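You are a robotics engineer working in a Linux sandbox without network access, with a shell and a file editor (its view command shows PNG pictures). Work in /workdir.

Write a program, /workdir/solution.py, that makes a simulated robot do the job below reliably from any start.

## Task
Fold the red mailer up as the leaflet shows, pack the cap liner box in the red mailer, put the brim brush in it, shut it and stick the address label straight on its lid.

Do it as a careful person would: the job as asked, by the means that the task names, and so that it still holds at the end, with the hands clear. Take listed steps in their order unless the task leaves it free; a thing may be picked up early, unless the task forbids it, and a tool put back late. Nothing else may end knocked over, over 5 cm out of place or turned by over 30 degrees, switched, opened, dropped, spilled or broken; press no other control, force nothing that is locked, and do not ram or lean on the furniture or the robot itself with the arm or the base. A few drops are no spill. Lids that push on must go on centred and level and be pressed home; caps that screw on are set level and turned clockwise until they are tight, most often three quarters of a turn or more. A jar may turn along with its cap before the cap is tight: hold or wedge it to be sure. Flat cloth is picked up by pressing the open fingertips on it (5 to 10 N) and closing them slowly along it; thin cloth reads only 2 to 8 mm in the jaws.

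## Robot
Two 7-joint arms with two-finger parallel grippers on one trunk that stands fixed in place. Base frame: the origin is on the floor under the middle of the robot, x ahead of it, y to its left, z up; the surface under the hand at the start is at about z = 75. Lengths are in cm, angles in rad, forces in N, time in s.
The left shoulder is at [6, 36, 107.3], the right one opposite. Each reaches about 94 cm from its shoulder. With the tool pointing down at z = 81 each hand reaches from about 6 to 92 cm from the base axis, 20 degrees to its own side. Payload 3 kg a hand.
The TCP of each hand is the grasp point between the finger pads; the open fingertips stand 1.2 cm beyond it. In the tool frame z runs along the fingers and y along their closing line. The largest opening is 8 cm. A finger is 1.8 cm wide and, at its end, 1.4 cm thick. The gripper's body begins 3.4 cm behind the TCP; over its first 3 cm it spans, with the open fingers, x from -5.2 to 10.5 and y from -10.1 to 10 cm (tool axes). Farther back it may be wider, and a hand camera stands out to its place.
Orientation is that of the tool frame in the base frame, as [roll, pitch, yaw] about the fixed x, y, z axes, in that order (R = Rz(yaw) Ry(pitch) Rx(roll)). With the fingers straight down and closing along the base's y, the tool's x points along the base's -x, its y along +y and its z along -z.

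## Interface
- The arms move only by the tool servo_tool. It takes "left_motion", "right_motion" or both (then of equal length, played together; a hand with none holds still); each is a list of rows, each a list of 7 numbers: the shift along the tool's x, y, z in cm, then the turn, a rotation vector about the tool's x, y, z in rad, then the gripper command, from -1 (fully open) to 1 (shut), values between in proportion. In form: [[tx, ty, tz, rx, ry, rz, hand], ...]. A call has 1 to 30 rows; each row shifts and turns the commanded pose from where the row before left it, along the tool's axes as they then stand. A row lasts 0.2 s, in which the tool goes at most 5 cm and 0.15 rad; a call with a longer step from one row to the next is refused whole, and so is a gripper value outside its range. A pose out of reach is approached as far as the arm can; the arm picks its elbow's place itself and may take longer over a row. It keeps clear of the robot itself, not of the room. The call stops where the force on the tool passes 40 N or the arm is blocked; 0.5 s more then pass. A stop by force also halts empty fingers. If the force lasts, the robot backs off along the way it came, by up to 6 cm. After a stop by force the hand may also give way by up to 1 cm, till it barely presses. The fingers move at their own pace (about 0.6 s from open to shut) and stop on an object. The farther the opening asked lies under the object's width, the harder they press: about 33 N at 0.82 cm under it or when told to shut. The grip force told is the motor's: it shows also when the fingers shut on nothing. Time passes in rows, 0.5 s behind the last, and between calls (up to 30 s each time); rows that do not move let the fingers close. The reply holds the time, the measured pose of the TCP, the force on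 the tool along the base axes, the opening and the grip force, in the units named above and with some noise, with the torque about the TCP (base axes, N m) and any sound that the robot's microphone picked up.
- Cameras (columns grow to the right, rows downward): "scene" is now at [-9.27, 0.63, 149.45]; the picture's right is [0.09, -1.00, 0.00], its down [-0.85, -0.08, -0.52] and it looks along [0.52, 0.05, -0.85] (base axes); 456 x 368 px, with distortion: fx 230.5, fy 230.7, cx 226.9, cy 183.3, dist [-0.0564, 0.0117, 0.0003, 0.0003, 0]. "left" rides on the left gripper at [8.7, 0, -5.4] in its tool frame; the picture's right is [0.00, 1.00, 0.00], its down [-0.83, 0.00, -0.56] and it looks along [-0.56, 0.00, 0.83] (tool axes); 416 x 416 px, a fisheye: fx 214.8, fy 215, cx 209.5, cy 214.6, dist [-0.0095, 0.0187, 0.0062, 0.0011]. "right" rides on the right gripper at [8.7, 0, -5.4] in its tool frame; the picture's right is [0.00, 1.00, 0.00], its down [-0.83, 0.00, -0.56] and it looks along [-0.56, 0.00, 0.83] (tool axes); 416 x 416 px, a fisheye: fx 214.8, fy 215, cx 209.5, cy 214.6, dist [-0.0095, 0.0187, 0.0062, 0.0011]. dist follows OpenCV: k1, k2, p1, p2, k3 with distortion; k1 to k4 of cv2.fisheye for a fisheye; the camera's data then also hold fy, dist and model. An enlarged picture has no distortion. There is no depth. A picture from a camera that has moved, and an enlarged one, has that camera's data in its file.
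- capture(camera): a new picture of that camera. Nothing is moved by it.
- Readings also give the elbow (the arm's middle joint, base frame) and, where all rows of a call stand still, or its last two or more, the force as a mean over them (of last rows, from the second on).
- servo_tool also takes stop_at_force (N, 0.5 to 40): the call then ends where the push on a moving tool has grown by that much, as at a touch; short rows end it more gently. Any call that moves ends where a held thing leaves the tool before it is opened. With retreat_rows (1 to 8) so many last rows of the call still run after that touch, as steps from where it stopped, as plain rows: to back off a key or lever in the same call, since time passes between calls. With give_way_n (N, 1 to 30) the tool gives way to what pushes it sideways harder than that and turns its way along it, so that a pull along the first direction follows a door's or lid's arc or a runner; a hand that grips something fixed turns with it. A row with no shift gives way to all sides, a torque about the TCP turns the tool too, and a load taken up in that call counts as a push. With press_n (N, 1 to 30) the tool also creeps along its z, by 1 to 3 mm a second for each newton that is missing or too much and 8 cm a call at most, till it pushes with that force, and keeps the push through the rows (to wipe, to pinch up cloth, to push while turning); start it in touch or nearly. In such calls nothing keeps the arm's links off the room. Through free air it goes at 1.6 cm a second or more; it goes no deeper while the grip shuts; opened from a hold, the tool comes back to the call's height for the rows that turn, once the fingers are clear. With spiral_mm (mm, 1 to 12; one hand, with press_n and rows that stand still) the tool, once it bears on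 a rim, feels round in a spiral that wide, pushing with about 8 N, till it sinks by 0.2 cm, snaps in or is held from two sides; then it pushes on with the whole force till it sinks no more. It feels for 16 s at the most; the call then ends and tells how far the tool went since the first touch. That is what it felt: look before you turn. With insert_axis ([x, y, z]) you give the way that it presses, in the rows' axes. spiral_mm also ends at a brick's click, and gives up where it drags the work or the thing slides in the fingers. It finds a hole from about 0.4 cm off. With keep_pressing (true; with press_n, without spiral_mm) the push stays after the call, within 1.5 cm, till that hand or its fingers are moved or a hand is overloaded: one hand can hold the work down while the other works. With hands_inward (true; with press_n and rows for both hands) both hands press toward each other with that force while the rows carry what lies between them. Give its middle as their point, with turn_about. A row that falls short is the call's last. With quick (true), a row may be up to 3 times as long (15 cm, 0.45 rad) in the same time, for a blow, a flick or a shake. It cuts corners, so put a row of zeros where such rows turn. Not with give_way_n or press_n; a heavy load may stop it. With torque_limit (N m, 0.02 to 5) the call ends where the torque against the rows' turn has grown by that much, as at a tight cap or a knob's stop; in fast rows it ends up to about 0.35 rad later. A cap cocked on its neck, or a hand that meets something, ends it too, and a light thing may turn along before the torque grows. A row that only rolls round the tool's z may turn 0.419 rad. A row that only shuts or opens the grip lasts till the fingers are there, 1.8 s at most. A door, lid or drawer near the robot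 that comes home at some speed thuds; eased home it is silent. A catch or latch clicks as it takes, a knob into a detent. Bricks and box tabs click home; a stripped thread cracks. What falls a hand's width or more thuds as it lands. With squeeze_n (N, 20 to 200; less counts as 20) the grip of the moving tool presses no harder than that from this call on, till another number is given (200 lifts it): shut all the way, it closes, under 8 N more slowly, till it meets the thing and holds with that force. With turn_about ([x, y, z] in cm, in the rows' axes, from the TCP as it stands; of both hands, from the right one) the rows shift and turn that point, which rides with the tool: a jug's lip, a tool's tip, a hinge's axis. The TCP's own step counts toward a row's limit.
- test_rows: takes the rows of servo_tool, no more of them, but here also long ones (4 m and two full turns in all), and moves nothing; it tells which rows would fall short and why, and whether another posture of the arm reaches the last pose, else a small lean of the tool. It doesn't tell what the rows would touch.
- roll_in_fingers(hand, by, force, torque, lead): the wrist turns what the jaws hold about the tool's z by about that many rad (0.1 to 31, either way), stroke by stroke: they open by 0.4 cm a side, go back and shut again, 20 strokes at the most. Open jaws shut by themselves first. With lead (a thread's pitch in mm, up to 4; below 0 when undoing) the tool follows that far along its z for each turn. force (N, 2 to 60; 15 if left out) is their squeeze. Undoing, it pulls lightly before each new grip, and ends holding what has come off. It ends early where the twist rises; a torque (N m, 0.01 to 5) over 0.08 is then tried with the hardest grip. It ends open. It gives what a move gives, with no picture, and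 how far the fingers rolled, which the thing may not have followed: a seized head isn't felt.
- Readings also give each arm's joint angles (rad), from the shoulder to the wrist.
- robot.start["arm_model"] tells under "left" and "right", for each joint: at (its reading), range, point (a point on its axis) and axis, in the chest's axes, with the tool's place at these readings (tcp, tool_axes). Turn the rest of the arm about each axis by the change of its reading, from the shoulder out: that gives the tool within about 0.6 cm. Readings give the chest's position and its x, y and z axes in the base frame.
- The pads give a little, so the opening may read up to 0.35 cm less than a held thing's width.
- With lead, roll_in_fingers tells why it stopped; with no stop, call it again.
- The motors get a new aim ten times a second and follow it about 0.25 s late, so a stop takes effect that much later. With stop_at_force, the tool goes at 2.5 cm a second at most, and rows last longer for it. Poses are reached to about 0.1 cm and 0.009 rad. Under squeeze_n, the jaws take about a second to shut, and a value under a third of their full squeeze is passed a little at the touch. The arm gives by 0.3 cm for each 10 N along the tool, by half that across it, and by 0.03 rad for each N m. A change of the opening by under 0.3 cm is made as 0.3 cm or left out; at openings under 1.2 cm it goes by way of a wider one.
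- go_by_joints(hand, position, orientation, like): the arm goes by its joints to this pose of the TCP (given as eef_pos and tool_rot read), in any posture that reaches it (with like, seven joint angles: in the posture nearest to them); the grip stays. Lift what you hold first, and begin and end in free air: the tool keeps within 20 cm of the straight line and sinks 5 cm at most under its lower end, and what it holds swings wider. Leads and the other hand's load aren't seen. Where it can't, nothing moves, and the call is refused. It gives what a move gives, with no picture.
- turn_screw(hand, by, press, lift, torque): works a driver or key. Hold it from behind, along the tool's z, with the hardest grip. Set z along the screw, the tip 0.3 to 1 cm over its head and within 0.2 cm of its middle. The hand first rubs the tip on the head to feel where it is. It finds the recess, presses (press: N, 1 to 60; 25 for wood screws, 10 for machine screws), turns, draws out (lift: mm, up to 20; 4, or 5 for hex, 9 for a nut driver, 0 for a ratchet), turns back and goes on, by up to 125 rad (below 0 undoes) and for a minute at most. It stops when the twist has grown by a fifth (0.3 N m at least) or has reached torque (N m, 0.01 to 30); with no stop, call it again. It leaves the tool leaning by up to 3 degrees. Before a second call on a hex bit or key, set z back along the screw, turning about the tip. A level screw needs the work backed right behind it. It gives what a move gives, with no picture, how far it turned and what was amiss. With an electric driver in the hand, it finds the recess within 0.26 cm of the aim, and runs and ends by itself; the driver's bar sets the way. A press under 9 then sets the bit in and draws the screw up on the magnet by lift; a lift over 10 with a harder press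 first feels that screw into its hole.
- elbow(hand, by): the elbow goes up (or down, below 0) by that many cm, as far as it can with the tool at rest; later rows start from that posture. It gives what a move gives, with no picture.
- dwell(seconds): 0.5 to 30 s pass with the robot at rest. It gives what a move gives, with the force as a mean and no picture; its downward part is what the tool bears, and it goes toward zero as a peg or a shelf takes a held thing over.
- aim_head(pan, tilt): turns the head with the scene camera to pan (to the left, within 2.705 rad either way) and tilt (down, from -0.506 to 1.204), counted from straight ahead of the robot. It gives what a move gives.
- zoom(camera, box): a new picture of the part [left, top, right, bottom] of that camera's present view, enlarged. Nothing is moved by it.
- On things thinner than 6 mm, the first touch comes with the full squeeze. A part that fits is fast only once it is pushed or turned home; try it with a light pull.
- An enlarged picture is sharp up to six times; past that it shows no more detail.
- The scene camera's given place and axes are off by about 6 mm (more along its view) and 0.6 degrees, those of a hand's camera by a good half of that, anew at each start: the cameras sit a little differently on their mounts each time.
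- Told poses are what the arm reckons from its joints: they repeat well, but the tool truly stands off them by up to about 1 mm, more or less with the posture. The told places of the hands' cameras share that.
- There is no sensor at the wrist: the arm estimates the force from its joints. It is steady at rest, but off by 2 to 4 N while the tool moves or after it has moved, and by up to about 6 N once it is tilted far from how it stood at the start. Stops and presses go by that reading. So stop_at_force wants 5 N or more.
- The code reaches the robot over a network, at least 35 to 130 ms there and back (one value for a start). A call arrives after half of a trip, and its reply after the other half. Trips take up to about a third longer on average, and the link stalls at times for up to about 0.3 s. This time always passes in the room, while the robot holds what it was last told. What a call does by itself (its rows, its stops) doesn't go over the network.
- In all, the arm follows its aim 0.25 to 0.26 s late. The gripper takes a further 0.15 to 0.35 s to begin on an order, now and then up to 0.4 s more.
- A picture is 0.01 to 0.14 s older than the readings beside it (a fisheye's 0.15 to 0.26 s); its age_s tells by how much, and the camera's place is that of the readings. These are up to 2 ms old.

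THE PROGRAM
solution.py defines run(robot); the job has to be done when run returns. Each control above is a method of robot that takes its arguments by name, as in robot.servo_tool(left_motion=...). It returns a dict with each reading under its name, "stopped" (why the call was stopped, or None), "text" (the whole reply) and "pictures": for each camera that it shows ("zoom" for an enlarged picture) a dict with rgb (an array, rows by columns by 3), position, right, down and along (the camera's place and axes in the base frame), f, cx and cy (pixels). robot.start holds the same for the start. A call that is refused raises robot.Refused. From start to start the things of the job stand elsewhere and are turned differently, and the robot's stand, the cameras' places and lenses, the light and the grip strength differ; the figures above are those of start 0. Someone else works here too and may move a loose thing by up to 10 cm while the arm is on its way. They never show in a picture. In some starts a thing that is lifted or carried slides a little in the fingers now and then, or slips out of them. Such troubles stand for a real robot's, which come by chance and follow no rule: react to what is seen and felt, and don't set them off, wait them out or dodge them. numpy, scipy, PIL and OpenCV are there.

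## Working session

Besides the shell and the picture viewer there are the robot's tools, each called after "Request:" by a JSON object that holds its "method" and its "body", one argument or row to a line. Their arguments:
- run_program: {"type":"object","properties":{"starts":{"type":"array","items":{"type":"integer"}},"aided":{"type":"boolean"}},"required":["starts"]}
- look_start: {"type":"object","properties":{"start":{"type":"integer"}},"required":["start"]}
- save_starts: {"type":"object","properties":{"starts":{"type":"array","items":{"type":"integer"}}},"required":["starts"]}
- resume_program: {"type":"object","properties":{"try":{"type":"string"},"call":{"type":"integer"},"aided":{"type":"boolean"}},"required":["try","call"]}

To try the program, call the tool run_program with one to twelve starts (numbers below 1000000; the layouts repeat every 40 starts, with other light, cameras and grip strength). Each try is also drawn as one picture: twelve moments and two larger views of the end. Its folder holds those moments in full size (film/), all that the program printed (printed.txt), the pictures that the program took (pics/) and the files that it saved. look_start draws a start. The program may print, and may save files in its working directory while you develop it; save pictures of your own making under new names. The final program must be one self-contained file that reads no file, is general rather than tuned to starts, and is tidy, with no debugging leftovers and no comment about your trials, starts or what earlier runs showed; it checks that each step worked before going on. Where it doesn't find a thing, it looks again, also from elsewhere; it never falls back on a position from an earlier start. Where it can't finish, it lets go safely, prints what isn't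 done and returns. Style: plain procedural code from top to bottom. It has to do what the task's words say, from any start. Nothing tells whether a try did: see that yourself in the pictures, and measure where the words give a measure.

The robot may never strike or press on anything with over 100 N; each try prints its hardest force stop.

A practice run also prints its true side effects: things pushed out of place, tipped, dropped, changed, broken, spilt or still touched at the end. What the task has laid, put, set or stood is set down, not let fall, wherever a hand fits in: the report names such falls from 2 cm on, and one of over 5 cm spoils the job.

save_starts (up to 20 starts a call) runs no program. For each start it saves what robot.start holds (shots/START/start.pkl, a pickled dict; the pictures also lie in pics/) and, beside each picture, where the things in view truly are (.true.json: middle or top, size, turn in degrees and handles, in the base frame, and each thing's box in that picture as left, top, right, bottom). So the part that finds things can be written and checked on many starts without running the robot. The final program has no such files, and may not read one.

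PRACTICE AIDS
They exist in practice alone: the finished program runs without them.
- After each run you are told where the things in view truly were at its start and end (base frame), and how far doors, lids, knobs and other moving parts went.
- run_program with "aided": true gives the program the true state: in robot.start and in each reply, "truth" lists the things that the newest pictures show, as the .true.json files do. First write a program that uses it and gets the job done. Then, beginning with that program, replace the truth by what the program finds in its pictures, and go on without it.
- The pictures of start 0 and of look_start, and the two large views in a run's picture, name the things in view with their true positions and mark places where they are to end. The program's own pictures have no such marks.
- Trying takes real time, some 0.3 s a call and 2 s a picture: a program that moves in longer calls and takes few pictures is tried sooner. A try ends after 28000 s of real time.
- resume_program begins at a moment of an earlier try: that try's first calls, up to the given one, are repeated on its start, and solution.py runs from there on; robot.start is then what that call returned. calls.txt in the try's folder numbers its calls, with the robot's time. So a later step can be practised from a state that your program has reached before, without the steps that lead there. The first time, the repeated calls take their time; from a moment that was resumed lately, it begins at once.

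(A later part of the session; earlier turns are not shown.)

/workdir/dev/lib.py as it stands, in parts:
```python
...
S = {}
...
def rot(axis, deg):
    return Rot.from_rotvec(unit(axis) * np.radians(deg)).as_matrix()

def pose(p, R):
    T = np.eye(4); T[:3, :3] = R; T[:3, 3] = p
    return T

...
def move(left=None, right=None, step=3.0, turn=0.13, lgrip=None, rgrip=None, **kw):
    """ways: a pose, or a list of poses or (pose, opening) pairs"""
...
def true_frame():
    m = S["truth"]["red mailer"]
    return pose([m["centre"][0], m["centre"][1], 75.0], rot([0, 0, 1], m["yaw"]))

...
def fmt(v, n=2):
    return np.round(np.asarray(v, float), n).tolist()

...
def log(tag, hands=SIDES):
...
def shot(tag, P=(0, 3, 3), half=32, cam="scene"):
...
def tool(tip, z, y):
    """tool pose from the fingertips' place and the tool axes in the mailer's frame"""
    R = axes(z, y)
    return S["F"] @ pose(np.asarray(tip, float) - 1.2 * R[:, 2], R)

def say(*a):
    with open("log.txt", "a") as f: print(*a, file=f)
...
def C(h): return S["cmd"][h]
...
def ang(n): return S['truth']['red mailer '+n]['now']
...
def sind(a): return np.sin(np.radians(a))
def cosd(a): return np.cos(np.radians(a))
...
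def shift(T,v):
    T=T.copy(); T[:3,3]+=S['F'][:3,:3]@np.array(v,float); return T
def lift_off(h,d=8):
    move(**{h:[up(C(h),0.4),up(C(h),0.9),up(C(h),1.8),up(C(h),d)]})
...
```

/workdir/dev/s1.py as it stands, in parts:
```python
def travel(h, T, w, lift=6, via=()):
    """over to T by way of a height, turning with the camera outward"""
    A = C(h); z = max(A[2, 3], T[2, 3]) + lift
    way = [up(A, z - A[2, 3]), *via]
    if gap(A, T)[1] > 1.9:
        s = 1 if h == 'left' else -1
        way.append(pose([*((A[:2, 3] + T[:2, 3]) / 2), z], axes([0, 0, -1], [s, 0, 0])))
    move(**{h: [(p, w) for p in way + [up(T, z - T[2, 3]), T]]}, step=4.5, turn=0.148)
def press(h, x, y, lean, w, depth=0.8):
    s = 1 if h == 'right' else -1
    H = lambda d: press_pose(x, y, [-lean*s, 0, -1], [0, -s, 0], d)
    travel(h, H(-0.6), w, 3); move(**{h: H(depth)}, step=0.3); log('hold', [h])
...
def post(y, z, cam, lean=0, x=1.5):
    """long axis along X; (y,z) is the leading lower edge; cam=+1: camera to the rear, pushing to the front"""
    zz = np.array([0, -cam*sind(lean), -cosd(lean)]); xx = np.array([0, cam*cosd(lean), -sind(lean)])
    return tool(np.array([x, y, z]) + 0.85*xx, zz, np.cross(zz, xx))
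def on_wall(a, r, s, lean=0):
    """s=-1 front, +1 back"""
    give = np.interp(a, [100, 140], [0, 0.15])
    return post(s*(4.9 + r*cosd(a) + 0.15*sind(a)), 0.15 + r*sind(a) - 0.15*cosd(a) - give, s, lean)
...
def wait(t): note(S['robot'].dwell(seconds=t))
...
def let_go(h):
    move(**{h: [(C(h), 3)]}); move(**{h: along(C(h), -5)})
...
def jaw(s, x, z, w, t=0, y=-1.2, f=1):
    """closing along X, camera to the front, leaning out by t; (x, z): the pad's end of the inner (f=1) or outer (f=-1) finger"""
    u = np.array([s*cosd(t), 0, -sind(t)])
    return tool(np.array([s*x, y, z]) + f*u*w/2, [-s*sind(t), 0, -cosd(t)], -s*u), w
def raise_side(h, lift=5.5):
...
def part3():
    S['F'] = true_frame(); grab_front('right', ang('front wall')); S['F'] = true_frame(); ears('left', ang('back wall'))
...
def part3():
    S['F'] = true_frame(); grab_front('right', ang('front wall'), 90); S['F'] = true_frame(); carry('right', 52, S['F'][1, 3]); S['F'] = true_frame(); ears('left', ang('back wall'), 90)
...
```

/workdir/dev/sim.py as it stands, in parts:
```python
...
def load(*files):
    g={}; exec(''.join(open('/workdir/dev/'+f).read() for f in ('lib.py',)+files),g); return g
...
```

```bash
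cd /workdir/dev; cat > e10.py <<'EOF'
def crease_front(top):
    way = [post(-11, 3.6, -1), post(-8, 4.4, -1), post(-6, 5.5, -1)] + [on_wall(a, np.interp(a, [90, 130, 157], [5.5, 5, 5]), -1) for a in np.linspace(90, top, 10)]
    travel('left', way[0], 7, 0, [shift(way[0], [-8, -1, 8])])
    move(left=way + [way[-1]], step=1); log('F'); wait(30); wait(30)
    move(left=way[:2:-1] + [post(-8, 5.5, -1), post(-8, 14, -1, 0, -6)], step=1.5); log('Frel', [])
    move(left=[tool([-14, 5, 20], [0, 0, -1], [0, 1, 0])], step=4)
def crease_back(top):
    arc = lambda a: post(4.9 + 18.5*cosd(a), 18.5*sind(a), 1, np.interp(a, [20, 60, 100, 135], [12, 20, 20, 0]), -0.5)
    way = [arc(a) for a in np.linspace(30, top, 14)]
    start = post(24.3, 9.3, 1, 12, -0.5)
    move(left=[shift(start, [-8, 0, 13]), shift(start, [0, 0, 8]), start], lgrip=7, step=4, turn=0.148); log('behind', [])
    move(left=way, step=3); log('B', ['left']); wait(30); log('dwelt', ['left'])
    move(left=way[:5:-1] + [post(14, 18, 1, 20, -0.5), post(15, 25, 1, 5, -4)], step=3); log('Brel', [])
    move(left=tool([-16, 5, 24], [0, 0, -1], [0, 1, 0]), step=4)
def main():
    S['F']=true_frame(); lift_off('right',3)
    S['F'] = true_frame(); press('right', 17.5, 0, 0.36, 7, 0.75); crease_front(139); crease_back(148); lift_off('right', 3); shot('creased')
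    part3(); shot('ears')
    raise_side('left')
    h='left'; s=-1; P = lambda x, z, t=0: jaw(s, x, z, 8, t)
    move(**{h: [jaw(s, 10, 10.6, 3, 5, f=-1), jaw(s, 12, 10.5, 5, 15, f=-1), jaw(s, 16, 11.5, 5, 10, f=-1), jaw(s, 21.5, 11.5, 8, 10)]}, step=2.5); log('rest', [])
    move(**{h: [P(21.5, 6.5, 15), P(18, 7, 15), P(15, 8.3, 10), P(12, 9, 5), P(9, 9.3), P(7, 9.0)]}, step=1.5); log('up', [h])
    move(**{h: [P(5.5, 8.2), P(4.8, 6.5)]}, step=1); log('over', [h])
    P = lambda x, z, w: jaw(s, x, z, w)
    move(**{h: [P(4.6, 5, 7), P(5, 3.6, 5)]}, step=0.7); log('down', [h]); shot('down')
EOF
./mk s1.py e10.py
```

```text
(no output)
```

Request:
{"method": "resume_program", "body": {
  "try": "032_start12",
  "call": 33,
  "aided": true
}}

```text
start 12: the program ran to its end; ended at 249 s after 42 calls; force stops 0; side effects: cap box was pushed out of place; parcel front is still touched; parcel left inner is still touched; picture: runs/039_start12/film.png
truly, at the start (base frame, cm): red mailer middle [54.5, 14.4, 75.1], turned -91.0 degrees; cap liner box middle [55.7, -20.3, 76.6], turned -74.0 degrees; red mailer inside top [54.9, 14.4, 75.3], turned -91.0 degrees; brim brush middle [48.5, -22.3, 76.7], turned -74.0 degrees; address label middle [66.3, -17.4, 83.3], turned -74.0 degrees; label feeder middle [70.2, -16.3, 79.5], turned -74.0 degrees; parcel board middle [61.0, -18.8, 75.4], turned -74.0 degrees; red mailer left front ear middle [46.9, 24.7, 75.1], turned to -0.0 degrees (shut 90.0, open 0.0); red mailer front wall middle [46.6, 14.6, 75.1], turned to 0.0 degrees (shut 90.0, open 0.0); cap brush middle [70.9, -42.8, 76.6], turned -62.0 degrees; red mailer left outer wall middle [54.8, 25.8, 75.1], turned to -0.0 degrees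 (shut 90.0, open 0.0); red mailer left wall top middle [54.8, 29.2, 75.1], turned to -0.0 degrees (shut 90.0, open 0.0); red mailer left inner wall middle [54.9, 32.5, 75.1], turned to -0.0 degrees (shut 90.0, open 0.0); red mailer left back ear middle [62.5, 24.4, 75.1], turned to 0.0 degrees (shut 90.0, open 0.0); red mailer right front ear middle [46.5, 4.4, 75.1], turned to -0.0 degrees (shut 90.0, open 0.0); red mailer back wall middle [62.5, 14.2, 75.1], turned to -0.0 degrees (shut 90.0, open 0.0)
truly, at the end (base frame, cm): red mailer middle [51.9, 13.6, 75.1], turned -90.0 degrees; cap liner box middle [55.7, -20.3, 76.6], turned -74.0 degrees; red mailer inside top [52.3, 13.6, 75.3], turned -90.0 degrees; brim brush middle [48.5, -22.3, 76.7], turned -74.0 degrees; address label middle [66.3, -17.4, 83.3], turned -74.0 degrees; red mailer left wall top middle [52.0, 21.6, 81.4], turned to 68.3 degrees (shut 90.0, open 0.0); red mailer left outer wall middle [52.0, 22.0, 78.2], turned to 89.9 degrees (shut 90.0, open 0.0); red mailer left inner wall middle [52.0, 19.4, 79.2], turned to 71.6 degrees (shut 90.0, open 0.0); red mailer left front ear middle [49.2, 21.7, 78.1], turned to 89.5 degrees (shut 90.0, open 0.0); red mailer right front ear middle [47.0, 3.5, 78.0], turned to -1.1 degrees (shut 90.0, open 0.0); red mailer left back ear middle [55.8, 21.6, 78.6], turned to 89.4 degrees (shut 90.0, open 0.0); red mailer front wall middle [47.0, 13.7, 78.2], turned to 89.8 degrees (shut 90.0, open 0.0); red mailer right outer wall middle [51.9, 2.2, 75.2], turned to 0.7 degrees (shut 90.0, open 0.0); red mailer back wall middle [57.9, 13.6, 78.0], turned to 70.2 degrees (shut 90.0, open 0.0); red mailer left lid wing middle [60.1, 23.0, 85.5], turned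 to 0.2 degrees (shut 90.0, open 0.0); red mailer right wall top middle [51.9, -1.2, 75.2], turned to -0.2 degrees (shut 90.0, open 0.0)
truly, parts that move: red mailer left front ear turns from 90 (shut) to 0 (open) degrees: -0 at the start, -6 to 134.2 on the way, 89.5 at the end; red mailer front wall turns from 90 (shut) to 0 (open) degrees: 0 at the start, 0 to 139.1 on the way, 89.8 at the end; red mailer left outer wall turns from 90 (shut) to 0 (open) degrees: -0 at the start, -0 to 90.5 on the way, 89.9 at the end; red mailer left wall top turns from 90 (shut) to 0 (open) degrees: -0 at the start, -0 to 68.6 on the way, 68.3 at the end; red mailer left inner wall turns from 90 (shut) to 0 (open) degrees: -0 at the start, -0 to 71.6 on the way, 71.6 at the end; red mailer left back ear turns from 90 (shut) to 0 (open) degrees: 0 at the start, -1.1 to 129.2 on the way, 89.4 at the end; red mailer right front ear turns from 90 (shut) to 0 (open) degrees: -0 at the start, -6 to -0 on the way, -1.1 at the end; red mailer back wall turns from 90 (shut) to 0 (open) degrees: -0 at the start, -0 to 80.6 on the way, 70.2 at the end
```

```bash
/workdir/last
```

```text
/workdir/runs/039_start12
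  drift right [0.0, -0.08, -0.64] 0.004 f4 t=67.7
[hold] t=70.7 R tip[17.47, 0.01, 0.57] f[5.1, -5.9, 19.6] w6.99 @[47.8, 13.6, 75.2] -90.0 t0 F=54 B=40
  drift left [-0.03, -0.04, 0.19] 0.006 f1 t=76.3
[F] t=80.7 L tip[1.45, -2.17, 3.49] f[-0.0, -5.1, 6.5] w7.02 R tip[17.46, 0.03, 0.57] f[4.9, -3.2, 19.0] w6.99 @[47.9, 13.6, 75.1] -90.0 t0 F=138 B=40 LFe=-4 RFe=-3 LBe=1
[Frel] t=146.4 @[47.9, 13.6, 75.2] -90.0 t0 F=83 B=40 LFe=-1 RFe=-1
  drift left [-0.03, 0.16, -0.23] 0.007 f1 t=149.6
  drift left [0.14, 0.04, 0.17] 0.008 f0 t=153.3
[behind] t=153.3 @[47.9, 13.6, 75.2] -90.0 t0 F=83 B=40 RFe=-1
[B] t=156.9 L tip[-0.62, -9.97, 9.81] f[0.2, 0.4, 2.5] w7.02 @[47.9, 13.6, 75.2] -90.0 t0 F=83 lid=18 tuck=3 LFe=-1 RFe=-1 RBe=-2
[dwelt] t=187.5 L tip[-0.6, -9.96, 9.84] f[0.4, 0.2, 1.5] w7.02 @[47.9, 13.6, 75.2] -90.0 t0 F=83 lid=17 tuck=3 LFe=-1 RFe=-1 RBe=-4
[Brel] t=190.9 @[47.9, 13.6, 75.2] -90.0 t0 F=83 B=81 lid=6 tuck=2 RFe=-1 RBe=-1
   shot creased: @[47.9, 13.6, 75.2] -90.0 t0 F=83 B=80 tuck=2 RFe=-1 RBe=-1
[grab] t=201.7 R tip[4.88, -4.84, 4.2] f[-0.1, -1.1, 2.5] w0.3 @[48.0, 13.7, 75.2] -90.0 t0 F=90 B=79 lid=6 LFe=-1 RFe=-1 RBe=-1
[carried] t=203.3 R tip[5.0, -4.98, 4.18] f[3.2, 0.1, 3.3] w0.3 @[52.0, 13.7, 75.2] -90.0 t0 F=90 B=78 lid=6 LFe=-1 RFe=-1 RBe=-1
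[front ear] t=210.7 L tip[-9.72, -1.56, 3.35] f[-0.6, 0.7, 0.9] w4.0 @[52.0, 13.6, 75.2] -90.0 t0 F=90 LFe=134 RFe=-1 LBe=-1 RBe=-1
[rel] t=216.0 @[52.0, 13.6, 75.2] -90.0 t0 F=90 B=77 LFe=76 RFe=-1 LBe=-1 RBe=-1
  drift left [0.05, 0.17, 0.05] 0.005 f1 t=221.6
[ear45] t=221.6 L tip[-16.16, 4.87, 4.41] f[-1.1, -0.3, -0.2] w7.98 @[52.0, 13.5, 75.4] -91.0 t3 F=92 LFe=76 RFe=-1 LBe=46 RBe=-1 Ro=1
  drift left [-0.07, -0.07, -0.15] 0.004 f1 t=223.5
[back ear] t=223.5 L tip[-11.5, 2.27, 3.84] f[-0.5, -0.6, 0.2] w7.98 @[52.0, 13.6, 75.2] -91.0 t0 F=90 LFe=76 RFe=-1 LBe=129 RBe=-1 Ro=1
[rel] t=229.0 @[52.0, 13.6, 75.2] -90.0 t0 F=90 LFe=76 RFe=-1 LBe=72 RBe=-1 Ro=1
   shot ears: @[52.0, 13.6, 75.2] -90.0 t0 F=90 LFe=76 RFe=-1 LBe=72 RBe=-1 Ro=1
[lifted] t=233.7 L tip[-19.96, -1.16, 3.88] f[0.4, -0.9, 1.5] w8.0 R tip[4.97, -4.98, 9.52] f[1.6, -0.0, -1.5] w0.3 @[51.3, 13.7, 78.0] -90.0 t30 F=60 B=74 LFe=76 RFe=-1 LBe=72 RBe=-1 Ro=1
[under] t=236.7 L tip[-16.89, -1.18, 3.88] f[-0.0, -0.9, -0.2] w8.0 @[52.0, 13.6, 75.1] -90.0 t0 F=90 B=73 LFe=76 RFe=-1 LBe=72 RBe=-1 Lo=8 Lt=4 Li=4 Ro=1
[raised] t=239.3 L tip[-7.19, -1.18, 11.12] f[-0.1, -1.2, 0.5] w4.37 @[52.0, 13.6, 75.2] -90.0 t0 F=90 LFe=88 RFe=-1 LBe=85 RBe=-1 Lo=80 Lt=7 Li=6 Ro=1
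[rest] t=242.0 @[51.9, 13.6, 75.2] -90.0 t0 F=90 B=71 LFe=84 RFe=-1 RBe=-1 Lt=1 Li=1 Ro=1
[up] t=246.2 L tip[-11.11, -1.2, 8.99] f[-2.9, -0.4, 1.2] w7.91 @[52.0, 13.5, 75.2] -90.0 t0 F=90 LFe=90 RFe=-1 LBe=90 RBe=-1 Lo=90 Lt=28 Li=19 Ro=1
[over] t=247.6 L tip[-8.78, -1.18, 6.54] f[-0.9, 0.0, 4.5] w7.96 @[52.0, 13.5, 75.1] -90.0 t0 F=90 LFe=90 RFe=-1 LBe=90 RBe=-1 Lo=90 Lt=69 Li=24 Ro=1
[down] t=249.4 L tip[-7.55, -1.19, 3.67] f[0.9, 0.5, 1.9] w5.04 @[51.9, 13.6, 75.1] -90.0 t0 F=90 B=70 LFe=90 RFe=-1 LBe=89 Lo=90 Lt=68 Li=71 Ro=1
   shot down: @[51.9, 13.6, 75.1] -90.0 t0 F=90 B=70 LFe=90 RFe=-1 LBe=89 Lo=90 Lt=68 Li=72 Ro=1
05:44:25
```

```bash
cd /workdir/dev; cat > e11.py <<'EOF'
def main():
    S['F']=true_frame(); h='left'; s=-1; P = lambda x, z, w: jaw(s, x, z, w); S['goon']=1
    move(left=[P(5.8, 3.2, 3.6)], step=0.5); log('cage')
    let_go('right'); log('free')
    T = lambda y, z, w, t=0: (tool([4, y, z], [0, sind(t), -cosd(t)], [0, -cosd(t), -sind(t)]), w)
    move(right=[(shift(C('right'), [6, 0, 18]), 8), T(10.5, 24, 8), T(10.5, 17.5, 8)], step=3); log('over tuck')
    for y,w in ((7,6),(5,4),(4,4),(3,4),(2,4),(1,4)):
        move(right=[T(y, 18, w)], step=1); log(f'y{y}')
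        if ang('back wall')>90: break
    shot('pushed')
    for x,z,w in ((6.4,2.9,2.5),(6.4,2.2,2.5),(6.4,1.8,2.5),(6.9,1.8,1.8),(7.3,1.8,1.3),(7.3,1.5,1.3),(7.3,1.2,1.3),(7.55,1.2,0.9)):
        move(left=[P(x,z,w)]*2, step=0.3); log(f'x{x} z{z}', [h])
    move(left=[P(7.3,3,1.5)]); log('o',[h]); move(left=[P(6,3,4)]); log('open',[h]); shot('open')
EOF
./mk s1.py e11.py
```

```text
(no output)
```

Request:
{"method": "resume_program", "body": {
  "try": "039_start12",
  "call": 42,
  "aided": true
}}

```text
start 12: the program ran to its end; ended at 183 s after 24 calls; force stops 1, the hardest at 40 N; side effects: none; picture: runs/040_start12/film.png
truly, at the start (base frame, cm): red mailer middle [54.5, 14.4, 75.1], turned -91.0 degrees; cap liner box middle [55.7, -20.3, 76.6], turned -74.0 degrees; red mailer inside top [54.9, 14.4, 75.3], turned -91.0 degrees; brim brush middle [48.5, -22.3, 76.7], turned -74.0 degrees; address label middle [66.3, -17.4, 83.3], turned -74.0 degrees; label feeder middle [70.2, -16.3, 79.5], turned -74.0 degrees; parcel board middle [61.0, -18.8, 75.4], turned -74.0 degrees; red mailer left front ear middle [46.9, 24.7, 75.1], turned to -0.0 degrees (shut 90.0, open 0.0); red mailer front wall middle [46.6, 14.6, 75.1], turned to 0.0 degrees (shut 90.0, open 0.0); cap brush middle [70.9, -42.8, 76.6], turned -62.0 degrees; red mailer left outer wall middle [54.8, 25.8, 75.1], turned to -0.0 degrees (shut 90.0, open 0.0); red mailer left wall top middle [54.8, 29.2, 75.1], turned to -0.0 degrees (shut 90.0, open 0.0); red mailer left inner wall middle [54.9, 32.5, 75.1], turned to -0.0 degrees (shut 90.0, open 0.0); red mailer left back ear middle [62.5, 24.4, 75.1], turned to 0.0 degrees (shut 90.0, open 0.0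); red mailer right front ear middle [46.5, 4.4, 75.1], turned to -0.0 degrees (shut 90.0, open 0.0); red mailer back wall middle [62.5, 14.2, 75.1], turned to -0.0 degrees (shut 90.0, open 0.0)
truly, at the end (base frame, cm): red mailer middle [47.9, 13.7, 75.2], turned -91.0 degrees; cap liner box middle [55.7, -20.3, 76.6], turned -74.0 degrees; red mailer inside top [48.3, 13.7, 75.3], turned -91.0 degrees; brim brush middle [48.5, -22.3, 76.7], turned -74.0 degrees; address label middle [66.3, -17.4, 83.3], turned -74.0 degrees; red mailer left front ear middle [42.8, 23.9, 78.0], turned to -1.1 degrees (shut 90.0, open 0.0); red mailer left outer wall middle [48.1, 25.1, 75.2], turned to 0.0 degrees (shut 90.0, open 0.0); red mailer left wall top middle [48.1, 28.5, 75.2], turned to 0.0 degrees (shut 90.0, open 0.0); red mailer front wall middle [42.6, 13.8, 78.1], turned to 82.6 degrees (shut 90.0, open 0.0); red mailer left back ear middle [55.2, 23.7, 77.0], turned to 1.3 degrees (shut 90.0, open 0.0); red mailer left inner wall middle [48.2, 31.8, 75.2], turned to -0.0 degrees (shut 90.0, open 0.0); red mailer back wall middle [55.2, 13.6, 77.1], turned to 38.9 degrees (shut 90.0, open 0.0); red mailer left lid wing middle [61.4, 22.9, 82.0], turned to 0.2 degrees (shut 90.0, open 0.0); red mailer lid middle [61.2, 13.5, 82.0], turned to 0.1 degrees (shut 90.0, open 0.0); red mailer right lid wing middle [61.1, 4.1, 81.9], turned to 0.1 degrees (shut 90.0, open 0.0); red mailer right front ear middle [42.4, 3.7, 78.0], turned to -1.1 degrees (shut 90.0, open 0.0)
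truly, parts that move: red mailer left front ear turns from 90 (shut) to 0 (open) degrees: -0 at the start, -6 to -0 on the way, -1.1 at the end; red mailer front wall turns from 90 (shut) to 0 (open) degrees: 0 at the start, 0 to 139.1 on the way, 82.6 at the end; red mailer left outer wall turns from 90 (shut) to 0 (open) degrees: -0 at the start, -0 to 0.3 on the way, 0 at the end; red mailer left wall top turns from 90 (shut) to 0 (open) degrees: -0 at the start, -0 to -0 on the way, 0 at the end; red mailer left inner wall turns from 90 (shut) to 0 (open) degrees: -0 at the start, -0 to -0 on the way, -0 at the end; red mailer left back ear turns from 90 (shut) to 0 (open) degrees: 0 at the start, 0 to 1.4 on the way, 1.3 at the end; red mailer right front ear turns from 90 (shut) to 0 (open) degrees: -0 at the start, -6 to -0 on the way, -1.1 at the end; red mailer back wall turns from 90 (shut) to 0 (open) degrees: -0 at the start, -0 to 39.6 on the way, 38.9 at the end
```

```bash
/workdir/last; wc -l /workdir/runs/039_start12/calls.txt; cut -c1-60 /workdir/runs/039_start12/calls.txt | tail -45 | awk '{printf "%s | ", $0} END {print ""}'
```

```text
/workdir/runs/040_start12
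[cage] t=158.4 L tip[-7.54, -1.06, 3.14] f[0.5, 0.3, 1.0] w3.73 R tip[17.43, -0.05, 0.58] f[5.3, -3.7, 20.1] w6.99 @[47.9, 13.6, 75.2] -90.0 t0 F=83 LFe=-1 RFe=-1 LBe=1
  stopped: stopped in row 1 (right hand): the force on the tool passed its limit at 40
[free] t=161.0 L tip[-7.54, -1.03, 3.12] f[-0.6, 0.6, -0.1] w3.73 R tip[19.1, 0.04, 5.34] f[2.6, 0.6, -1.9] w3.01 @[47.9, 13.7, 75.2] -91.0 t0 F=83 B=39 LFe=-1 RFe=-1 LBe=1
[over tuck] t=165.4 L tip[-7.55, -1.04, 3.13] f[0.7, 0.2, 0.9] w3.73 R tip[4.01, 10.47, 17.5] f[1.9, -0.7, -1.1] w8.0 @[47.9, 13.7, 75.2] -91.0 t0 F=83 B=39 LFe=-1 LBe=1
[y7] t=166.7 L tip[-7.54, -1.03, 3.12] f[0.3, 0.5, 0.5] w3.73 R tip[4.09, 6.99, 17.97] f[1.2, 1.7, -2.7] w6.0 @[47.9, 13.7, 75.2] -91.0 t0 F=83 B=39 LFe=-1 LBe=1
[y5] t=168.2 L tip[-7.54, -1.03, 3.12] f[0.4, 0.5, 0.3] w3.73 R tip[4.04, 5.0, 17.99] f[1.1, 0.7, -2.1] w4.0 @[47.9, 13.7, 75.2] -91.0 t0 F=83 B=39 LFe=-1 LBe=1
[y4] t=169.0 L tip[-7.55, -1.02, 3.12] f[0.3, 0.4, -0.1] w3.73 R tip[4.04, 4.02, 17.98] f[1.2, -0.4, -1.7] w4.0 @[47.9, 13.7, 75.2] -91.0 t0 F=83 B=39 LFe=-1 LBe=1
[y3] t=169.8 L tip[-7.54, -1.03, 3.12] f[0.3, 0.5, -0.2] w3.73 R tip[4.06, 2.96, 17.94] f[0.5, 2.1, -0.5] w4.0 @[47.9, 13.7, 75.2] -91.0 t0 F=83 B=39 LFe=-1 RFe=-1 LBe=1
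[y2] t=170.6 L tip[-7.56, -1.03, 3.12] f[0.5, 0.3, -0.1] w3.73 R tip[4.09, 2.03, 17.95] f[1.4, 0.9, -3.5] w4.0 @[47.9, 13.7, 75.2] -91.0 t0 F=83 B=39 LFe=-1 RFe=-1 LBe=1
[y1] t=171.3 L tip[-7.55, -1.03, 3.12] f[0.5, 0.3, -0.3] w3.73 R tip[4.05, 0.95, 17.93] f[2.3, 1.3, -1.7] w4.0 @[47.9, 13.7, 75.2] -91.0 t0 F=83 B=39 LFe=-1 RFe=-1 LBe=1
   shot pushed: @[47.9, 13.7, 75.2] -91.0 t0 F=83 B=39 LFe=-1 RFe=-1 LBe=1
  drift left [0.16, -0.1, -0.04] 0.007 f1 t=172.7
[x6.4 z2.9] t=172.7 L tip[-7.54, -1.04, 2.86] f[0.1, 1.2, 0.4] w2.53 @[47.9, 13.7, 75.2] -91.0 t0 F=83 B=39 LFe=-1 RFe=-1 LBe=1
[x6.4 z2.2] t=174.1 L tip[-7.65, -1.13, 2.17] f[0.6, -1.0, -0.4] w2.53 @[47.9, 13.7, 75.2] -91.0 t0 F=83 B=39 LFe=-1 RFe=-1 LBe=1
[x6.4 z1.8] t=175.2 L tip[-7.69, -1.18, 1.8] f[0.3, -0.0, -0.1] w2.53 @[47.9, 13.7, 75.2] -91.0 t0 F=83 B=39 LFe=-1 RFe=-1 LBe=1
[x6.9 z1.8] t=176.7 L tip[-7.83, -1.18, 1.77] f[0.7, 0.2, -0.4] w1.82 @[47.9, 13.7, 75.2] -91.0 t0 F=83 B=39 LFe=-1 RFe=-1 LBe=1
[x7.3 z1.8] t=177.7 L tip[-7.99, -1.15, 1.77] f[1.3, 0.6, 0.0] w1.31 @[47.9, 13.7, 75.2] -91.0 t0 F=83 B=39 LFe=-1 RFe=-1 LBe=1
[x7.3 z1.5] t=178.7 L tip[-7.96, -1.16, 1.51] f[1.1, -0.1, 0.0] w1.31 @[47.9, 13.7, 75.2] -91.0 t0 F=83 B=39 LFe=-1 RFe=-1 LBe=1
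[x7.3 z1.2] t=179.6 L tip[-7.99, -1.16, 1.14] f[0.3, 0.4, 0.6] w1.31 @[47.9, 13.7, 75.2] -91.0 t0 F=83 B=39 LFe=-1 RFe=-1 LBe=1
[x7.55 z1.2] t=180.8 L tip[-7.99, -1.16, 1.14] f[0.1, 0.5, 0.6] w0.85 @[47.9, 13.7, 75.2] -91.0 t0 F=83 B=39 LFe=-1 RFe=-1 LBe=1
[o] t=182.1 L tip[-8.09, -1.21, 2.94] f[0.2, 0.2, -0.8] w1.54 @[47.9, 13.7, 75.2] -91.0 t0 F=83 B=39 LFe=-1 RFe=-1 LBe=1
[open] t=183.2 L tip[-8.09, -1.21, 2.94] f[0.1, 0.2, -0.6] w4.05 @[47.9, 13.7, 75.2] -91.0 t0 F=83 B=39 LFe=-1 RFe=-1 LBe=1
   shot open: @[47.9, 13.7, 75.2] -91.0 t0 F=83 B=39 LFe=-1 RFe=-1 LBe=1
05:48:44
75 /workdir/runs/039_start12/calls.txt
31 62.6 s servo_tool | 32 64.8 s servo_tool | 33 66.3 s servo_tool | 34 67.7 s servo_tool | 35 69.1 s servo_tool | 36 70.7 s servo_tool | 37 76.3 s servo_tool | 38 80.7 s servo_tool | 39 111.2 s dwell | 40 141.8 s dwell | 41 146.4 s servo_tool | 42 149.6 s servo_tool | 43 153.3 s servo_tool | 44 156.9 s servo_tool | 45 187.5 s dwell | 46 190.9 s servo_tool | 47 194.0 s servo_tool | 48 195.4 s servo_tool | 49 195.5 s capture | 50 195.6 s zoom | 51 197.6 s servo_tool | 52 198.6 s servo_tool | 53 200.3 s servo_tool | 54 201.7 s servo_tool | 55 203.3 s servo_tool | 56 207.7 s servo_tool | 57 210.7 s servo_tool | 58 214.2 s dwell | 59 216.0 s servo_tool | 60 218.8 s servo_tool | 61 221.6 s servo_tool | 62 223.5 s servo_tool | 63 227.1 s dwell | 64 229.0 s servo_tool | 65 229.1 s zoom | 66 232.0 s servo_tool | 67 233.7 s servo_tool | 68 234.9 s servo_tool | 69 236.7 s servo_tool | 70 239.3 s servo_tool | 71 242.0 s servo_tool | 72 246.2 s servo_tool | 73 247.6 s servo_tool | 74 249.4 s servo_tool | 75 249.4 s zoom | 
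```

Request:
{"method": "resume_program", "body": {
  "try": "039_start12",
  "call": 75,
  "aided": true
}}

```text
start 12: the program ran to its end; ended at 278 s after 23 calls; force stops 0; side effects: cap box was pushed out of place; parcel flap is still touched; parcel left side is still touched; parcel left inner is still touched; picture: runs/041_start12/film.png
truly, at the start (base frame, cm): red mailer middle [54.5, 14.4, 75.1], turned -91.0 degrees; cap liner box middle [55.7, -20.3, 76.6], turned -74.0 degrees; red mailer inside top [54.9, 14.4, 75.3], turned -91.0 degrees; brim brush middle [48.5, -22.3, 76.7], turned -74.0 degrees; address label middle [66.3, -17.4, 83.3], turned -74.0 degrees; label feeder middle [70.2, -16.3, 79.5], turned -74.0 degrees; parcel board middle [61.0, -18.8, 75.4], turned -74.0 degrees; red mailer left front ear middle [46.9, 24.7, 75.1], turned to -0.0 degrees (shut 90.0, open 0.0); red mailer front wall middle [46.6, 14.6, 75.1], turned to 0.0 degrees (shut 90.0, open 0.0); cap brush middle [70.9, -42.8, 76.6], turned -62.0 degrees; red mailer left outer wall middle [54.8, 25.8, 75.1], turned to -0.0 degrees (shut 90.0, open 0.0); red mailer left wall top middle [54.8, 29.2, 75.1], turned to -0.0 degrees (shut 90.0, open 0.0); red mailer left inner wall middle [54.9, 32.5, 75.1], turned to -0.0 degrees (shut 90.0, open 0.0); red mailer left back ear middle [62.5, 24.4, 75.1], turned to 0.0 degrees (shut 90.0, open 0.0); red mailer right front ear middle [46.5, 4.4, 75.1], turned to -0.0 degrees (shut 90.0, open 0.0); red mailer back wall middle [62.5, 14.2, 75.1], turned to -0.0 degrees (shut 90.0, open 0.0)
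truly, at the end (base frame, cm): red mailer middle [51.4, 14.8, 75.1], turned -94.0 degrees; cap liner box middle [55.7, -20.3, 76.6], turned -74.0 degrees; red mailer inside top [51.8, 14.8, 75.3], turned -94.0 degrees; brim brush middle [48.5, -22.3, 76.7], turned -74.0 degrees; address label middle [66.3, -17.4, 83.3], turned -74.0 degrees; red mailer left inner wall middle [51.8, 21.0, 79.4], turned to 82.6 degrees (shut 90.0, open 0.0); red mailer left outer wall middle [52.0, 23.3, 78.2], turned to 86.5 degrees (shut 90.0, open 0.0); red mailer left front ear middle [48.9, 23.0, 78.3], turned to 88.8 degrees (shut 90.0, open 0.0); red mailer left wall top middle [51.9, 23.2, 81.4], turned to 60.4 degrees (shut 90.0, open 0.0); red mailer left back ear middle [54.7, 22.6, 78.1], turned to 89.1 degrees (shut 90.0, open 0.0); red mailer tuck flap middle [55.0, 14.5, 93.3], turned to 1.1 degrees (shut 90.0, open 0.0); red mailer front wall middle [46.2, 15.1, 78.1], turned to 84.0 degrees (shut 90.0, open 0.0); red mailer left lid wing middle [56.5, 23.9, 85.9], turned to 0.2 degrees (shut 90.0, open 0.0); red mailer back wall middle [56.3, 14.4, 78.2], turned to 89.3 degrees (shut 90.0, open 0.0); red mailer right lid wing middle [55.2, 5.1, 85.9], turned to 0.1 degrees (shut 90.0, open 0.0); red mailer lid middle [55.8, 14.5, 86.0], turned to 6.7 degrees (shut 90.0, open 0.0)
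truly, parts that move: red mailer left front ear turns from 90 (shut) to 0 (open) degrees: -0 at the start, -1.1 to 133.2 on the way, 88.8 at the end; red mailer front wall turns from 90 (shut) to 0 (open) degrees: 0 at the start, 0 to 90.7 on the way, 84 at the end; red mailer left outer wall turns from 90 (shut) to 0 (open) degrees: -0 at the start, -0 to 90.5 on the way, 86.5 at the end; red mailer left wall top turns from 90 (shut) to 0 (open) degrees: -0 at the start, -0 to 78.8 on the way, 60.4 at the end; red mailer left inner wall turns from 90 (shut) to 0 (open) degrees: -0 at the start, -0 to 104.9 on the way, 82.6 at the end; red mailer left back ear turns from 90 (shut) to 0 (open) degrees: 0 at the start, -1.1 to 127.3 on the way, 89.1 at the end; red mailer right front ear turns from 90 (shut) to 0 (open) degrees: -0 at the start, -1.1 to -0 on the way, -1.1 at the end; red mailer back wall turns from 90 (shut) to 0 (open) degrees: -0 at the start, -0 to 137.2 on the way, 89.3 at the end
```

```bash
cat > /workdir/last <<'EOF'
#!/bin/bash
d=$(ls -d /workdir/runs/* | tail -${1:-1} | head -1); echo $d; cat $d/log.txt; cp $d/shots.jpg /workdir/shots.jpg 2>/dev/null; tail -1 $d/calls.txt | cut -c1-40; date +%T
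EOF
cat > /workdir/callat <<'EOF'
#!/bin/bash
# callat RUN TIME...
d=$(ls -d /workdir/runs/$1*); shift; for t in "$@"; do grep " $t s " $d/calls.txt | cut -c1-40; done
EOF
chmod +x /workdir/callat; /workdir/last
```

```text
/workdir/runs/041_start12
[cage] t=252.6 L tip[-7.54, -1.22, 3.19] f[1.8, 0.4, 0.5] w3.66 R tip[5.0, -4.91, 4.12] f[0.1, -0.6, 1.7] w0.3 @[51.9, 13.7, 75.1] -90.0 t0 F=90 B=70 LFe=89 RFe=-1 LBe=88 RBe=-1 Lo=88 Lt=69 Li=82 Ro=1
[free] t=255.3 L tip[-7.59, -1.22, 3.2] f[0.8, -0.5, -0.2] w3.61 R tip[7.17, -4.92, 8.56] f[0.5, 0.2, -3.3] w2.99 @[51.9, 14.4, 75.1] -90.0 t0 F=85 B=70 LFe=89 RFe=-1 LBe=88 RBe=-1 Lo=87 Lt=67 Li=77
[over tuck] t=259.3 L tip[-7.57, -1.21, 3.12] f[0.3, 0.9, 0.7] w3.61 R tip[4.0, 10.53, 17.35] f[2.0, 0.6, -1.1] w7.98 @[51.9, 14.4, 75.2] -90.0 t0 F=85 B=70 lid=6 tuck=1 LFe=89 LBe=88 RBe=-1 Lo=87 Lt=67 Li=78
[y7] t=260.7 L tip[-7.56, -1.21, 3.12] f[0.6, 1.2, 0.3] w3.61 R tip[4.06, 6.95, 17.86] f[0.1, -0.5, -2.0] w5.98 @[51.9, 14.4, 75.2] -90.0 t0 F=85 B=71 lid=7 tuck=1 LFe=89 LBe=88 RBe=-1 Lo=87 Lt=66 Li=78
[y5] t=262.1 L tip[-7.57, -1.21, 3.13] f[0.7, 0.8, 0.0] w3.61 R tip[4.09, 5.02, 17.86] f[2.4, 1.4, -1.0] w4.0 @[51.8, 14.4, 75.1] -90.0 t0 F=85 B=78 lid=8 tuck=1 LFe=89 LBe=89 RBe=-1 Lo=88 Lt=66 Li=78
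[y4] t=262.9 L tip[-7.57, -1.21, 3.14] f[0.9, 0.6, 0.1] w3.61 R tip[4.07, 4.08, 17.84] f[-0.1, -0.3, -2.9] w4.0 @[51.8, 14.4, 75.2] -90.0 t0 F=85 B=81 lid=7 tuck=1 LFe=89 LBe=89 RBe=-1 Lo=87 Lt=66 Li=78
  drift right [0.01, -0.06, -0.22] 0.004 f3 t=263.7
[y3] t=263.7 L tip[-7.57, -1.2, 3.14] f[0.9, 0.8, -0.1] w3.61 R tip[4.06, 3.01, 17.78] f[0.0, 0.1, -2.6] w4.0 @[51.8, 14.4, 75.1] -90.0 t0 F=84 B=85 lid=7 tuck=1 LFe=89 LBe=89 RBe=-1 Lo=87 Lt=67 Li=78
[y2] t=264.8 L tip[-7.57, -1.21, 3.14] f[1.1, 0.7, 0.1] w3.61 R tip[4.01, 2.1, 18.01] f[0.7, 0.7, -1.0] w4.0 @[51.8, 14.4, 75.1] -90.0 t0 F=84 B=88 lid=7 tuck=1 LFe=89 LBe=89 RBe=-1 Lo=87 Lt=67 Li=78
[y1] t=265.6 L tip[-7.57, -1.23, 3.13] f[1.1, -0.2, 0.1] w3.61 R tip[4.03, 1.03, 18.04] f[0.4, 1.2, -0.1] w4.0 @[51.4, 14.4, 75.2] -94.0 t0 F=84 B=89 lid=7 tuck=1 LFe=89 LBe=89 RBe=-1 Lo=89 Lt=66 Li=78
   shot pushed: @[51.4, 14.4, 75.2] -94.0 t0 F=84 B=89 lid=7 tuck=1 LFe=89 LBe=89 Lo=89 Lt=66 Li=78
[x6.4 z2.9] t=267.0 L tip[-7.64, -1.21, 2.89] f[-0.0, -1.2, 1.8] w2.46 @[51.5, 14.0, 75.1] -93.0 t0 F=84 B=90 lid=7 tuck=1 LFe=89 LBe=90 Lo=90 Lt=71 Li=88
[x6.4 z2.2] t=268.3 L tip[-7.67, -1.21, 2.19] f[0.8, -0.7, 0.2] w2.46 @[51.4, 13.9, 75.1] -93.0 t0 F=84 B=90 lid=7 tuck=1 LFe=89 LBe=89 Lo=89 Lt=74 Li=88
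[x6.4 z1.8] t=269.5 L tip[-7.66, -1.18, 1.93] f[0.2, -1.2, 3.8] w2.46 @[51.4, 13.9, 75.1] -93.0 t0 F=84 B=90 lid=7 tuck=1 LFe=89 LBe=89 Lo=89 Lt=78 Li=85
[x6.9 z1.8] t=270.5 L tip[-7.72, -1.16, 1.89] f[1.9, -0.0, 3.8] w1.84 @[51.5, 13.7, 75.1] -93.0 t0 F=84 B=90 lid=7 LFe=89 LBe=89 Lo=89 Lt=79 Li=91
[x7.3 z1.8] t=272.0 L tip[-7.8, -1.19, 1.91] f[2.5, -0.2, 3.9] w1.79 @[51.6, 13.8, 75.1] -92.0 t0 F=84 B=90 lid=7 LFe=89 LBe=89 Lo=89 Lt=78 Li=92
[x7.3 z1.5] t=273.0 L tip[-7.81, -1.16, 1.91] f[-0.0, -5.9, 17.8] w1.77 @[51.6, 13.8, 75.1] -92.0 t0 F=84 B=90 lid=7 LFe=89 LBe=89 Lo=89 Lt=78 Li=92
[x7.3 z1.2] t=274.5 L tip[-7.81, -1.15, 1.91] f[-0.5, -5.0, 22.4] w1.77 @[51.6, 13.8, 75.1] -92.0 t0 F=84 B=90 lid=7 LFe=89 LBe=89 Lo=89 Lt=78 Li=92
[x7.55 z1.2] t=276.0 L tip[-7.84, -1.14, 1.91] f[1.2, -4.8, 19.8] w1.7 @[51.6, 13.8, 75.1] -92.0 t0 F=84 B=90 lid=7 LFe=89 LBe=89 Lo=89 Lt=77 Li=93
  stopped: stopped in row 1 (left hand): the held thing left the tool; the commanded p
[o] t=277.6 L tip[-8.08, -1.25, 2.89] f[1.3, -0.3, -0.3] w1.52 @[51.6, 14.0, 75.7] -92.0 t2 F=84 B=90 lid=8 tuck=2 LFe=89 LBe=89 Lo=90 Lt=68 Li=105
[open] t=278.4 L tip[-7.93, -1.24, 3.02] f[1.4, 0.2, -0.1] w4.05 @[51.4, 14.8, 75.2] -94.0 t0 F=84 B=89 lid=7 tuck=1 LFe=89 LBe=89 Lo=86 Lt=60 Li=83
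   shot open: @[51.4, 14.8, 75.1] -94.0 t0 F=84 B=89 lid=7 tuck=1 LFe=89 LBe=89 Lo=86 Lt=60 Li=83
98 278.4 s zoom
05:55:18
```

```bash
cd /workdir; python3 - <<'EOF'
import json
d=json.load(open('shots/12/pics/000_scene.true.json')) if __import__('os').path.exists('shots/12/pics/000_scene.true.json') else None
import glob
if d is None: print(glob.glob('shots/12/*'), glob.glob('shots/12/pics/*'))
T=d if isinstance(d,list) else d.get('things',d)
for t in T:
    if 'left' in t['name'] or t['name'] in('red mailer','red mailer inside'): print(t)
EOF
./callat 041 265.6; ls runs/041_start12/pics | tail -5
```

```text
{'name': 'red mailer', 'centre': [54.5, 14.4, 75.1], 'size': [16.6, 9.8, 0.3], 'yaw': -91.0, 'tilt': 0, 'foot_top_z': [75.0, 75.3], 'box': [153, 188, 193, 209]}
{'name': 'red mailer inside', 'top': [54.9, 14.4, 75.3], 'size': [12.2, 7.1], 'yaw': -91.0}
{'name': 'red mailer left front ear', 'centre': [46.9, 24.7, 75.1], 'handles': [[47.3, 26.2, 75.1]], 'moves': 'turns', 'axis': [1.0, -0.02, 0.0], 'pivot': [46.7, 22.6, 75.1], 'now': -0.0, 'shut_open': [90.0, 0.0], 'box': [142, 208, 154, 220]}
{'name': 'red mailer left outer wall', 'centre': [54.8, 25.8, 75.1], 'moves': 'turns', 'axis': [1.0, -0.02, 0.0], 'pivot': [54.7, 22.7, 75.1], 'now': -0.0, 'shut_open': [90.0, 0.0], 'box': [139, 190, 156, 209]}
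{'name': 'red mailer left wall top', 'centre': [54.8, 29.2, 75.1], 'moves': 'turns', 'axis': [1.0, -0.02, 0.0], 'pivot': [54.8, 28.8, 75.1], 'now': -0.0, 'shut_open': [90.0, 0.0], 'box': [138, 192, 142, 209]}
{'name': 'red mailer left inner wall', 'centre': [54.9, 32.5, 75.1], 'handles': [[55.0, 34.7, 75.1]], 'moves': 'turns', 'axis': [1.0, -0.02, 0.0], 'pivot': [54.8, 29.5, 75.1], 'now': -0.0, 'shut_open': [90.0, 0.0], 'box': [124, 192, 141, 209]}
{'name': 'red mailer left back ear', 'centre': [62.5, 24.4, 75.1], 'handles': [[62.2, 25.9, 75.1]], 'moves': 'turns', 'axis': [1.0, -0.02, 0.0], 'pivot': [62.7, 22.2, 75.1], 'now': 0.0, 'shut_open': [90.0, 0.0], 'box': [147, 181, 158, 191]}
85 265.6 s servo_tool
117_scene.png
118_zoom.json
118_zoom.png
129_zoom.json
129_zoom.png
```

```bash
cd /workdir/dev; cat >> lib.py <<'EOF'
def chain(tag, h='left'):
    a, b, c = (ang(f'{h} {n}') for n in ('outer wall', 'wall top', 'inner wall')); r = S['last']; Fi = np.linalg.inv(S['F'])
    p = np.array([8.32, 0.15]) + sum(l*np.array([cosd(t), sind(t)]) for l, t in ((6.11, a), (0.67, a+b), (6.05, a+b+c)))
    m = S['truth']['red mailer']
    say(f"[{tag}] t={r['time']} o{a} t{b} i{c} sum{a+b+c:.1f} end{fmt(p)} tip{fmt((Fi @ S[h] @ [0,0,1.2,1])[:3])} f{fmt(Fi[:3,:3] @ r[h+'_wrist_force'],0)} w{r[h+'_width']} g{r[h+'_gripper_force']} F{ang('front wall')} B{ang('back wall')} z{m['centre'][2]} tl{m.get('tilt')}")
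EOF
cat > e11.py <<'EOF'
def main():
    h='left'; s=-1; P = lambda x, z, w: jaw(s, x, z, w); S['goon']=1
    S['F']=pose([51.8,14.2,75],rot([0,0,1],-90))
    move(right=shift(C('right'),[0,0.9,0])); chain('eased')
    S['F'][:2,3]=S['left'][:2,3]+[1.2,-7.75]
    Q=lambda z,w:(jaw(s,7.75,z,0)[0],w)
    for w in (2.5,1.7,1.35):
        move(left=[Q(2.5,w)]*3, step=0.3); chain(f'w{w}')
    for w in (1.35,0.9,0.0):
        for z in (2.5,2.1,1.9,1.7,1.4):
            move(left=[Q(z,w)]*2, step=0.2); chain(f'w{w} z{z}')
        wait(3); chain('wait')
        move(left=[Q(2.2,w)]*2, step=0.3); move(left=[Q(2.2,1.5)]*2, step=0.3);  move(left=[Q(2.5,1.5)]*2, step=0.3); chain('eased')
    move(left=[Q(2.6,4)]*2); chain('open')
EOF
./mk s1.py e11.py
```

```text
(no output)
```

Request:
{"method": "resume_program", "body": {
  "try": "041_start12",
  "call": 85,
  "aided": true
}}

```text
start 12: the program ran to its end; ended at 314 s after 32 calls; force stops 0; side effects: cap box was pushed out of place; parcel flap is still touched; parcel left inner is still touched; picture: runs/042_start12/film.png
truly, at the start (base frame, cm): red mailer middle [54.5, 14.4, 75.1], turned -91.0 degrees; cap liner box middle [55.7, -20.3, 76.6], turned -74.0 degrees; red mailer inside top [54.9, 14.4, 75.3], turned -91.0 degrees; brim brush middle [48.5, -22.3, 76.7], turned -74.0 degrees; address label middle [66.3, -17.4, 83.3], turned -74.0 degrees; label feeder middle [70.2, -16.3, 79.5], turned -74.0 degrees; parcel board middle [61.0, -18.8, 75.4], turned -74.0 degrees; red mailer left front ear middle [46.9, 24.7, 75.1], turned to -0.0 degrees (shut 90.0, open 0.0); red mailer front wall middle [46.6, 14.6, 75.1], turned to 0.0 degrees (shut 90.0, open 0.0); cap brush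 middle [70.9, -42.8, 76.6], turned -62.0 degrees; red mailer left outer wall middle [54.8, 25.8, 75.1], turned to -0.0 degrees (shut 90.0, open 0.0); red mailer left wall top middle [54.8, 29.2, 75.1], turned to -0.0 degrees (shut 90.0, open 0.0); red mailer left inner wall middle [54.9, 32.5, 75.1], turned to -0.0 degrees (shut 90.0, open 0.0); red mailer left back ear middle [62.5, 24.4, 75.1], turned to 0.0 degrees (shut 90.0, open 0.0); red mailer right front ear middle [46.5, 4.4, 75.1], turned to -0.0 degrees (shut 90.0, open 0.0); red mailer back wall middle [62.5, 14.2, 75.1], turned to -0.0 degrees (shut 90.0, open 0.0)
truly, at the end (base frame, cm): red mailer middle [51.7, 14.0, 75.1], turned -90.0 degrees; cap liner box middle [55.7, -20.3, 76.6], turned -74.0 degrees; red mailer inside top [52.1, 14.0, 75.3], turned -90.0 degrees; brim brush middle [48.5, -22.3, 76.7], turned -74.0 degrees; address label middle [66.3, -17.4, 83.3], turned -74.0 degrees; red mailer left inner wall middle [51.7, 20.5, 79.2], turned to 93.7 degrees (shut 90.0, open 0.0); red mailer left outer wall middle [51.8, 22.5, 78.2], turned to 87.4 degrees (shut 90.0, open 0.0); red mailer left front ear middle [48.7, 22.1, 78.3], turned to 88.9 degrees (shut 90.0, open 0.0); red mailer left wall top middle [51.8, 22.3, 81.5], turned to 56.0 degrees (shut 90.0, open 0.0); red mailer tuck flap middle [55.6, 14.0, 93.4], turned to 1.0 degrees (shut 90.0, open 0.0); red mailer front wall middle [46.5, 14.0, 78.1], turned to 83.9 degrees (shut 90.0, open 0.0); red mailer left lid wing middle [56.4, 23.4, 85.9], turned to 0.2 degrees (shut 90.0, open 0.0); red mailer back wall middle [56.7, 14.0, 78.2], turned to 88.8 degrees (shut 90.0, open 0.0); red mailer lid middle [56.3, 14.0, 86.0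], turned to 6.3 degrees (shut 90.0, open 0.0); red mailer right lid wing middle [56.3, 4.6, 85.9], turned to 0.1 degrees (shut 90.0, open 0.0); red mailer right back ear middle [56.7, 3.9, 78.0], turned to -1.1 degrees (shut 90.0, open 0.0)
truly, parts that move: red mailer left front ear turns from 90 (shut) to 0 (open) degrees: -0 at the start, -0 to 89.8 on the way, 88.9 at the end; red mailer front wall turns from 90 (shut) to 0 (open) degrees: 0 at the start, 0 to 89.9 on the way, 83.9 at the end; red mailer left outer wall turns from 90 (shut) to 0 (open) degrees: -0 at the start, -0 to 90.3 on the way, 87.4 at the end; red mailer left wall top turns from 90 (shut) to 0 (open) degrees: -0 at the start, -0 to 71.7 on the way, 56 at the end; red mailer left inner wall turns from 90 (shut) to 0 (open) degrees: -0 at the start, -0 to 114 on the way, 93.7 at the end; red mailer left back ear turns from 90 (shut) to 0 (open) degrees: 0 at the start, 0 to 89.8 on the way, 89.2 at the end; red mailer right front ear turns from 90 (shut) to 0 (open) degrees: -0 at the start, -1.1 to -0 on the way, -1.1 at the end; red mailer back wall turns from 90 (shut) to 0 (open) degrees: -0 at the start, -0 to 89.4 on the way, 88.8 at the end
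```

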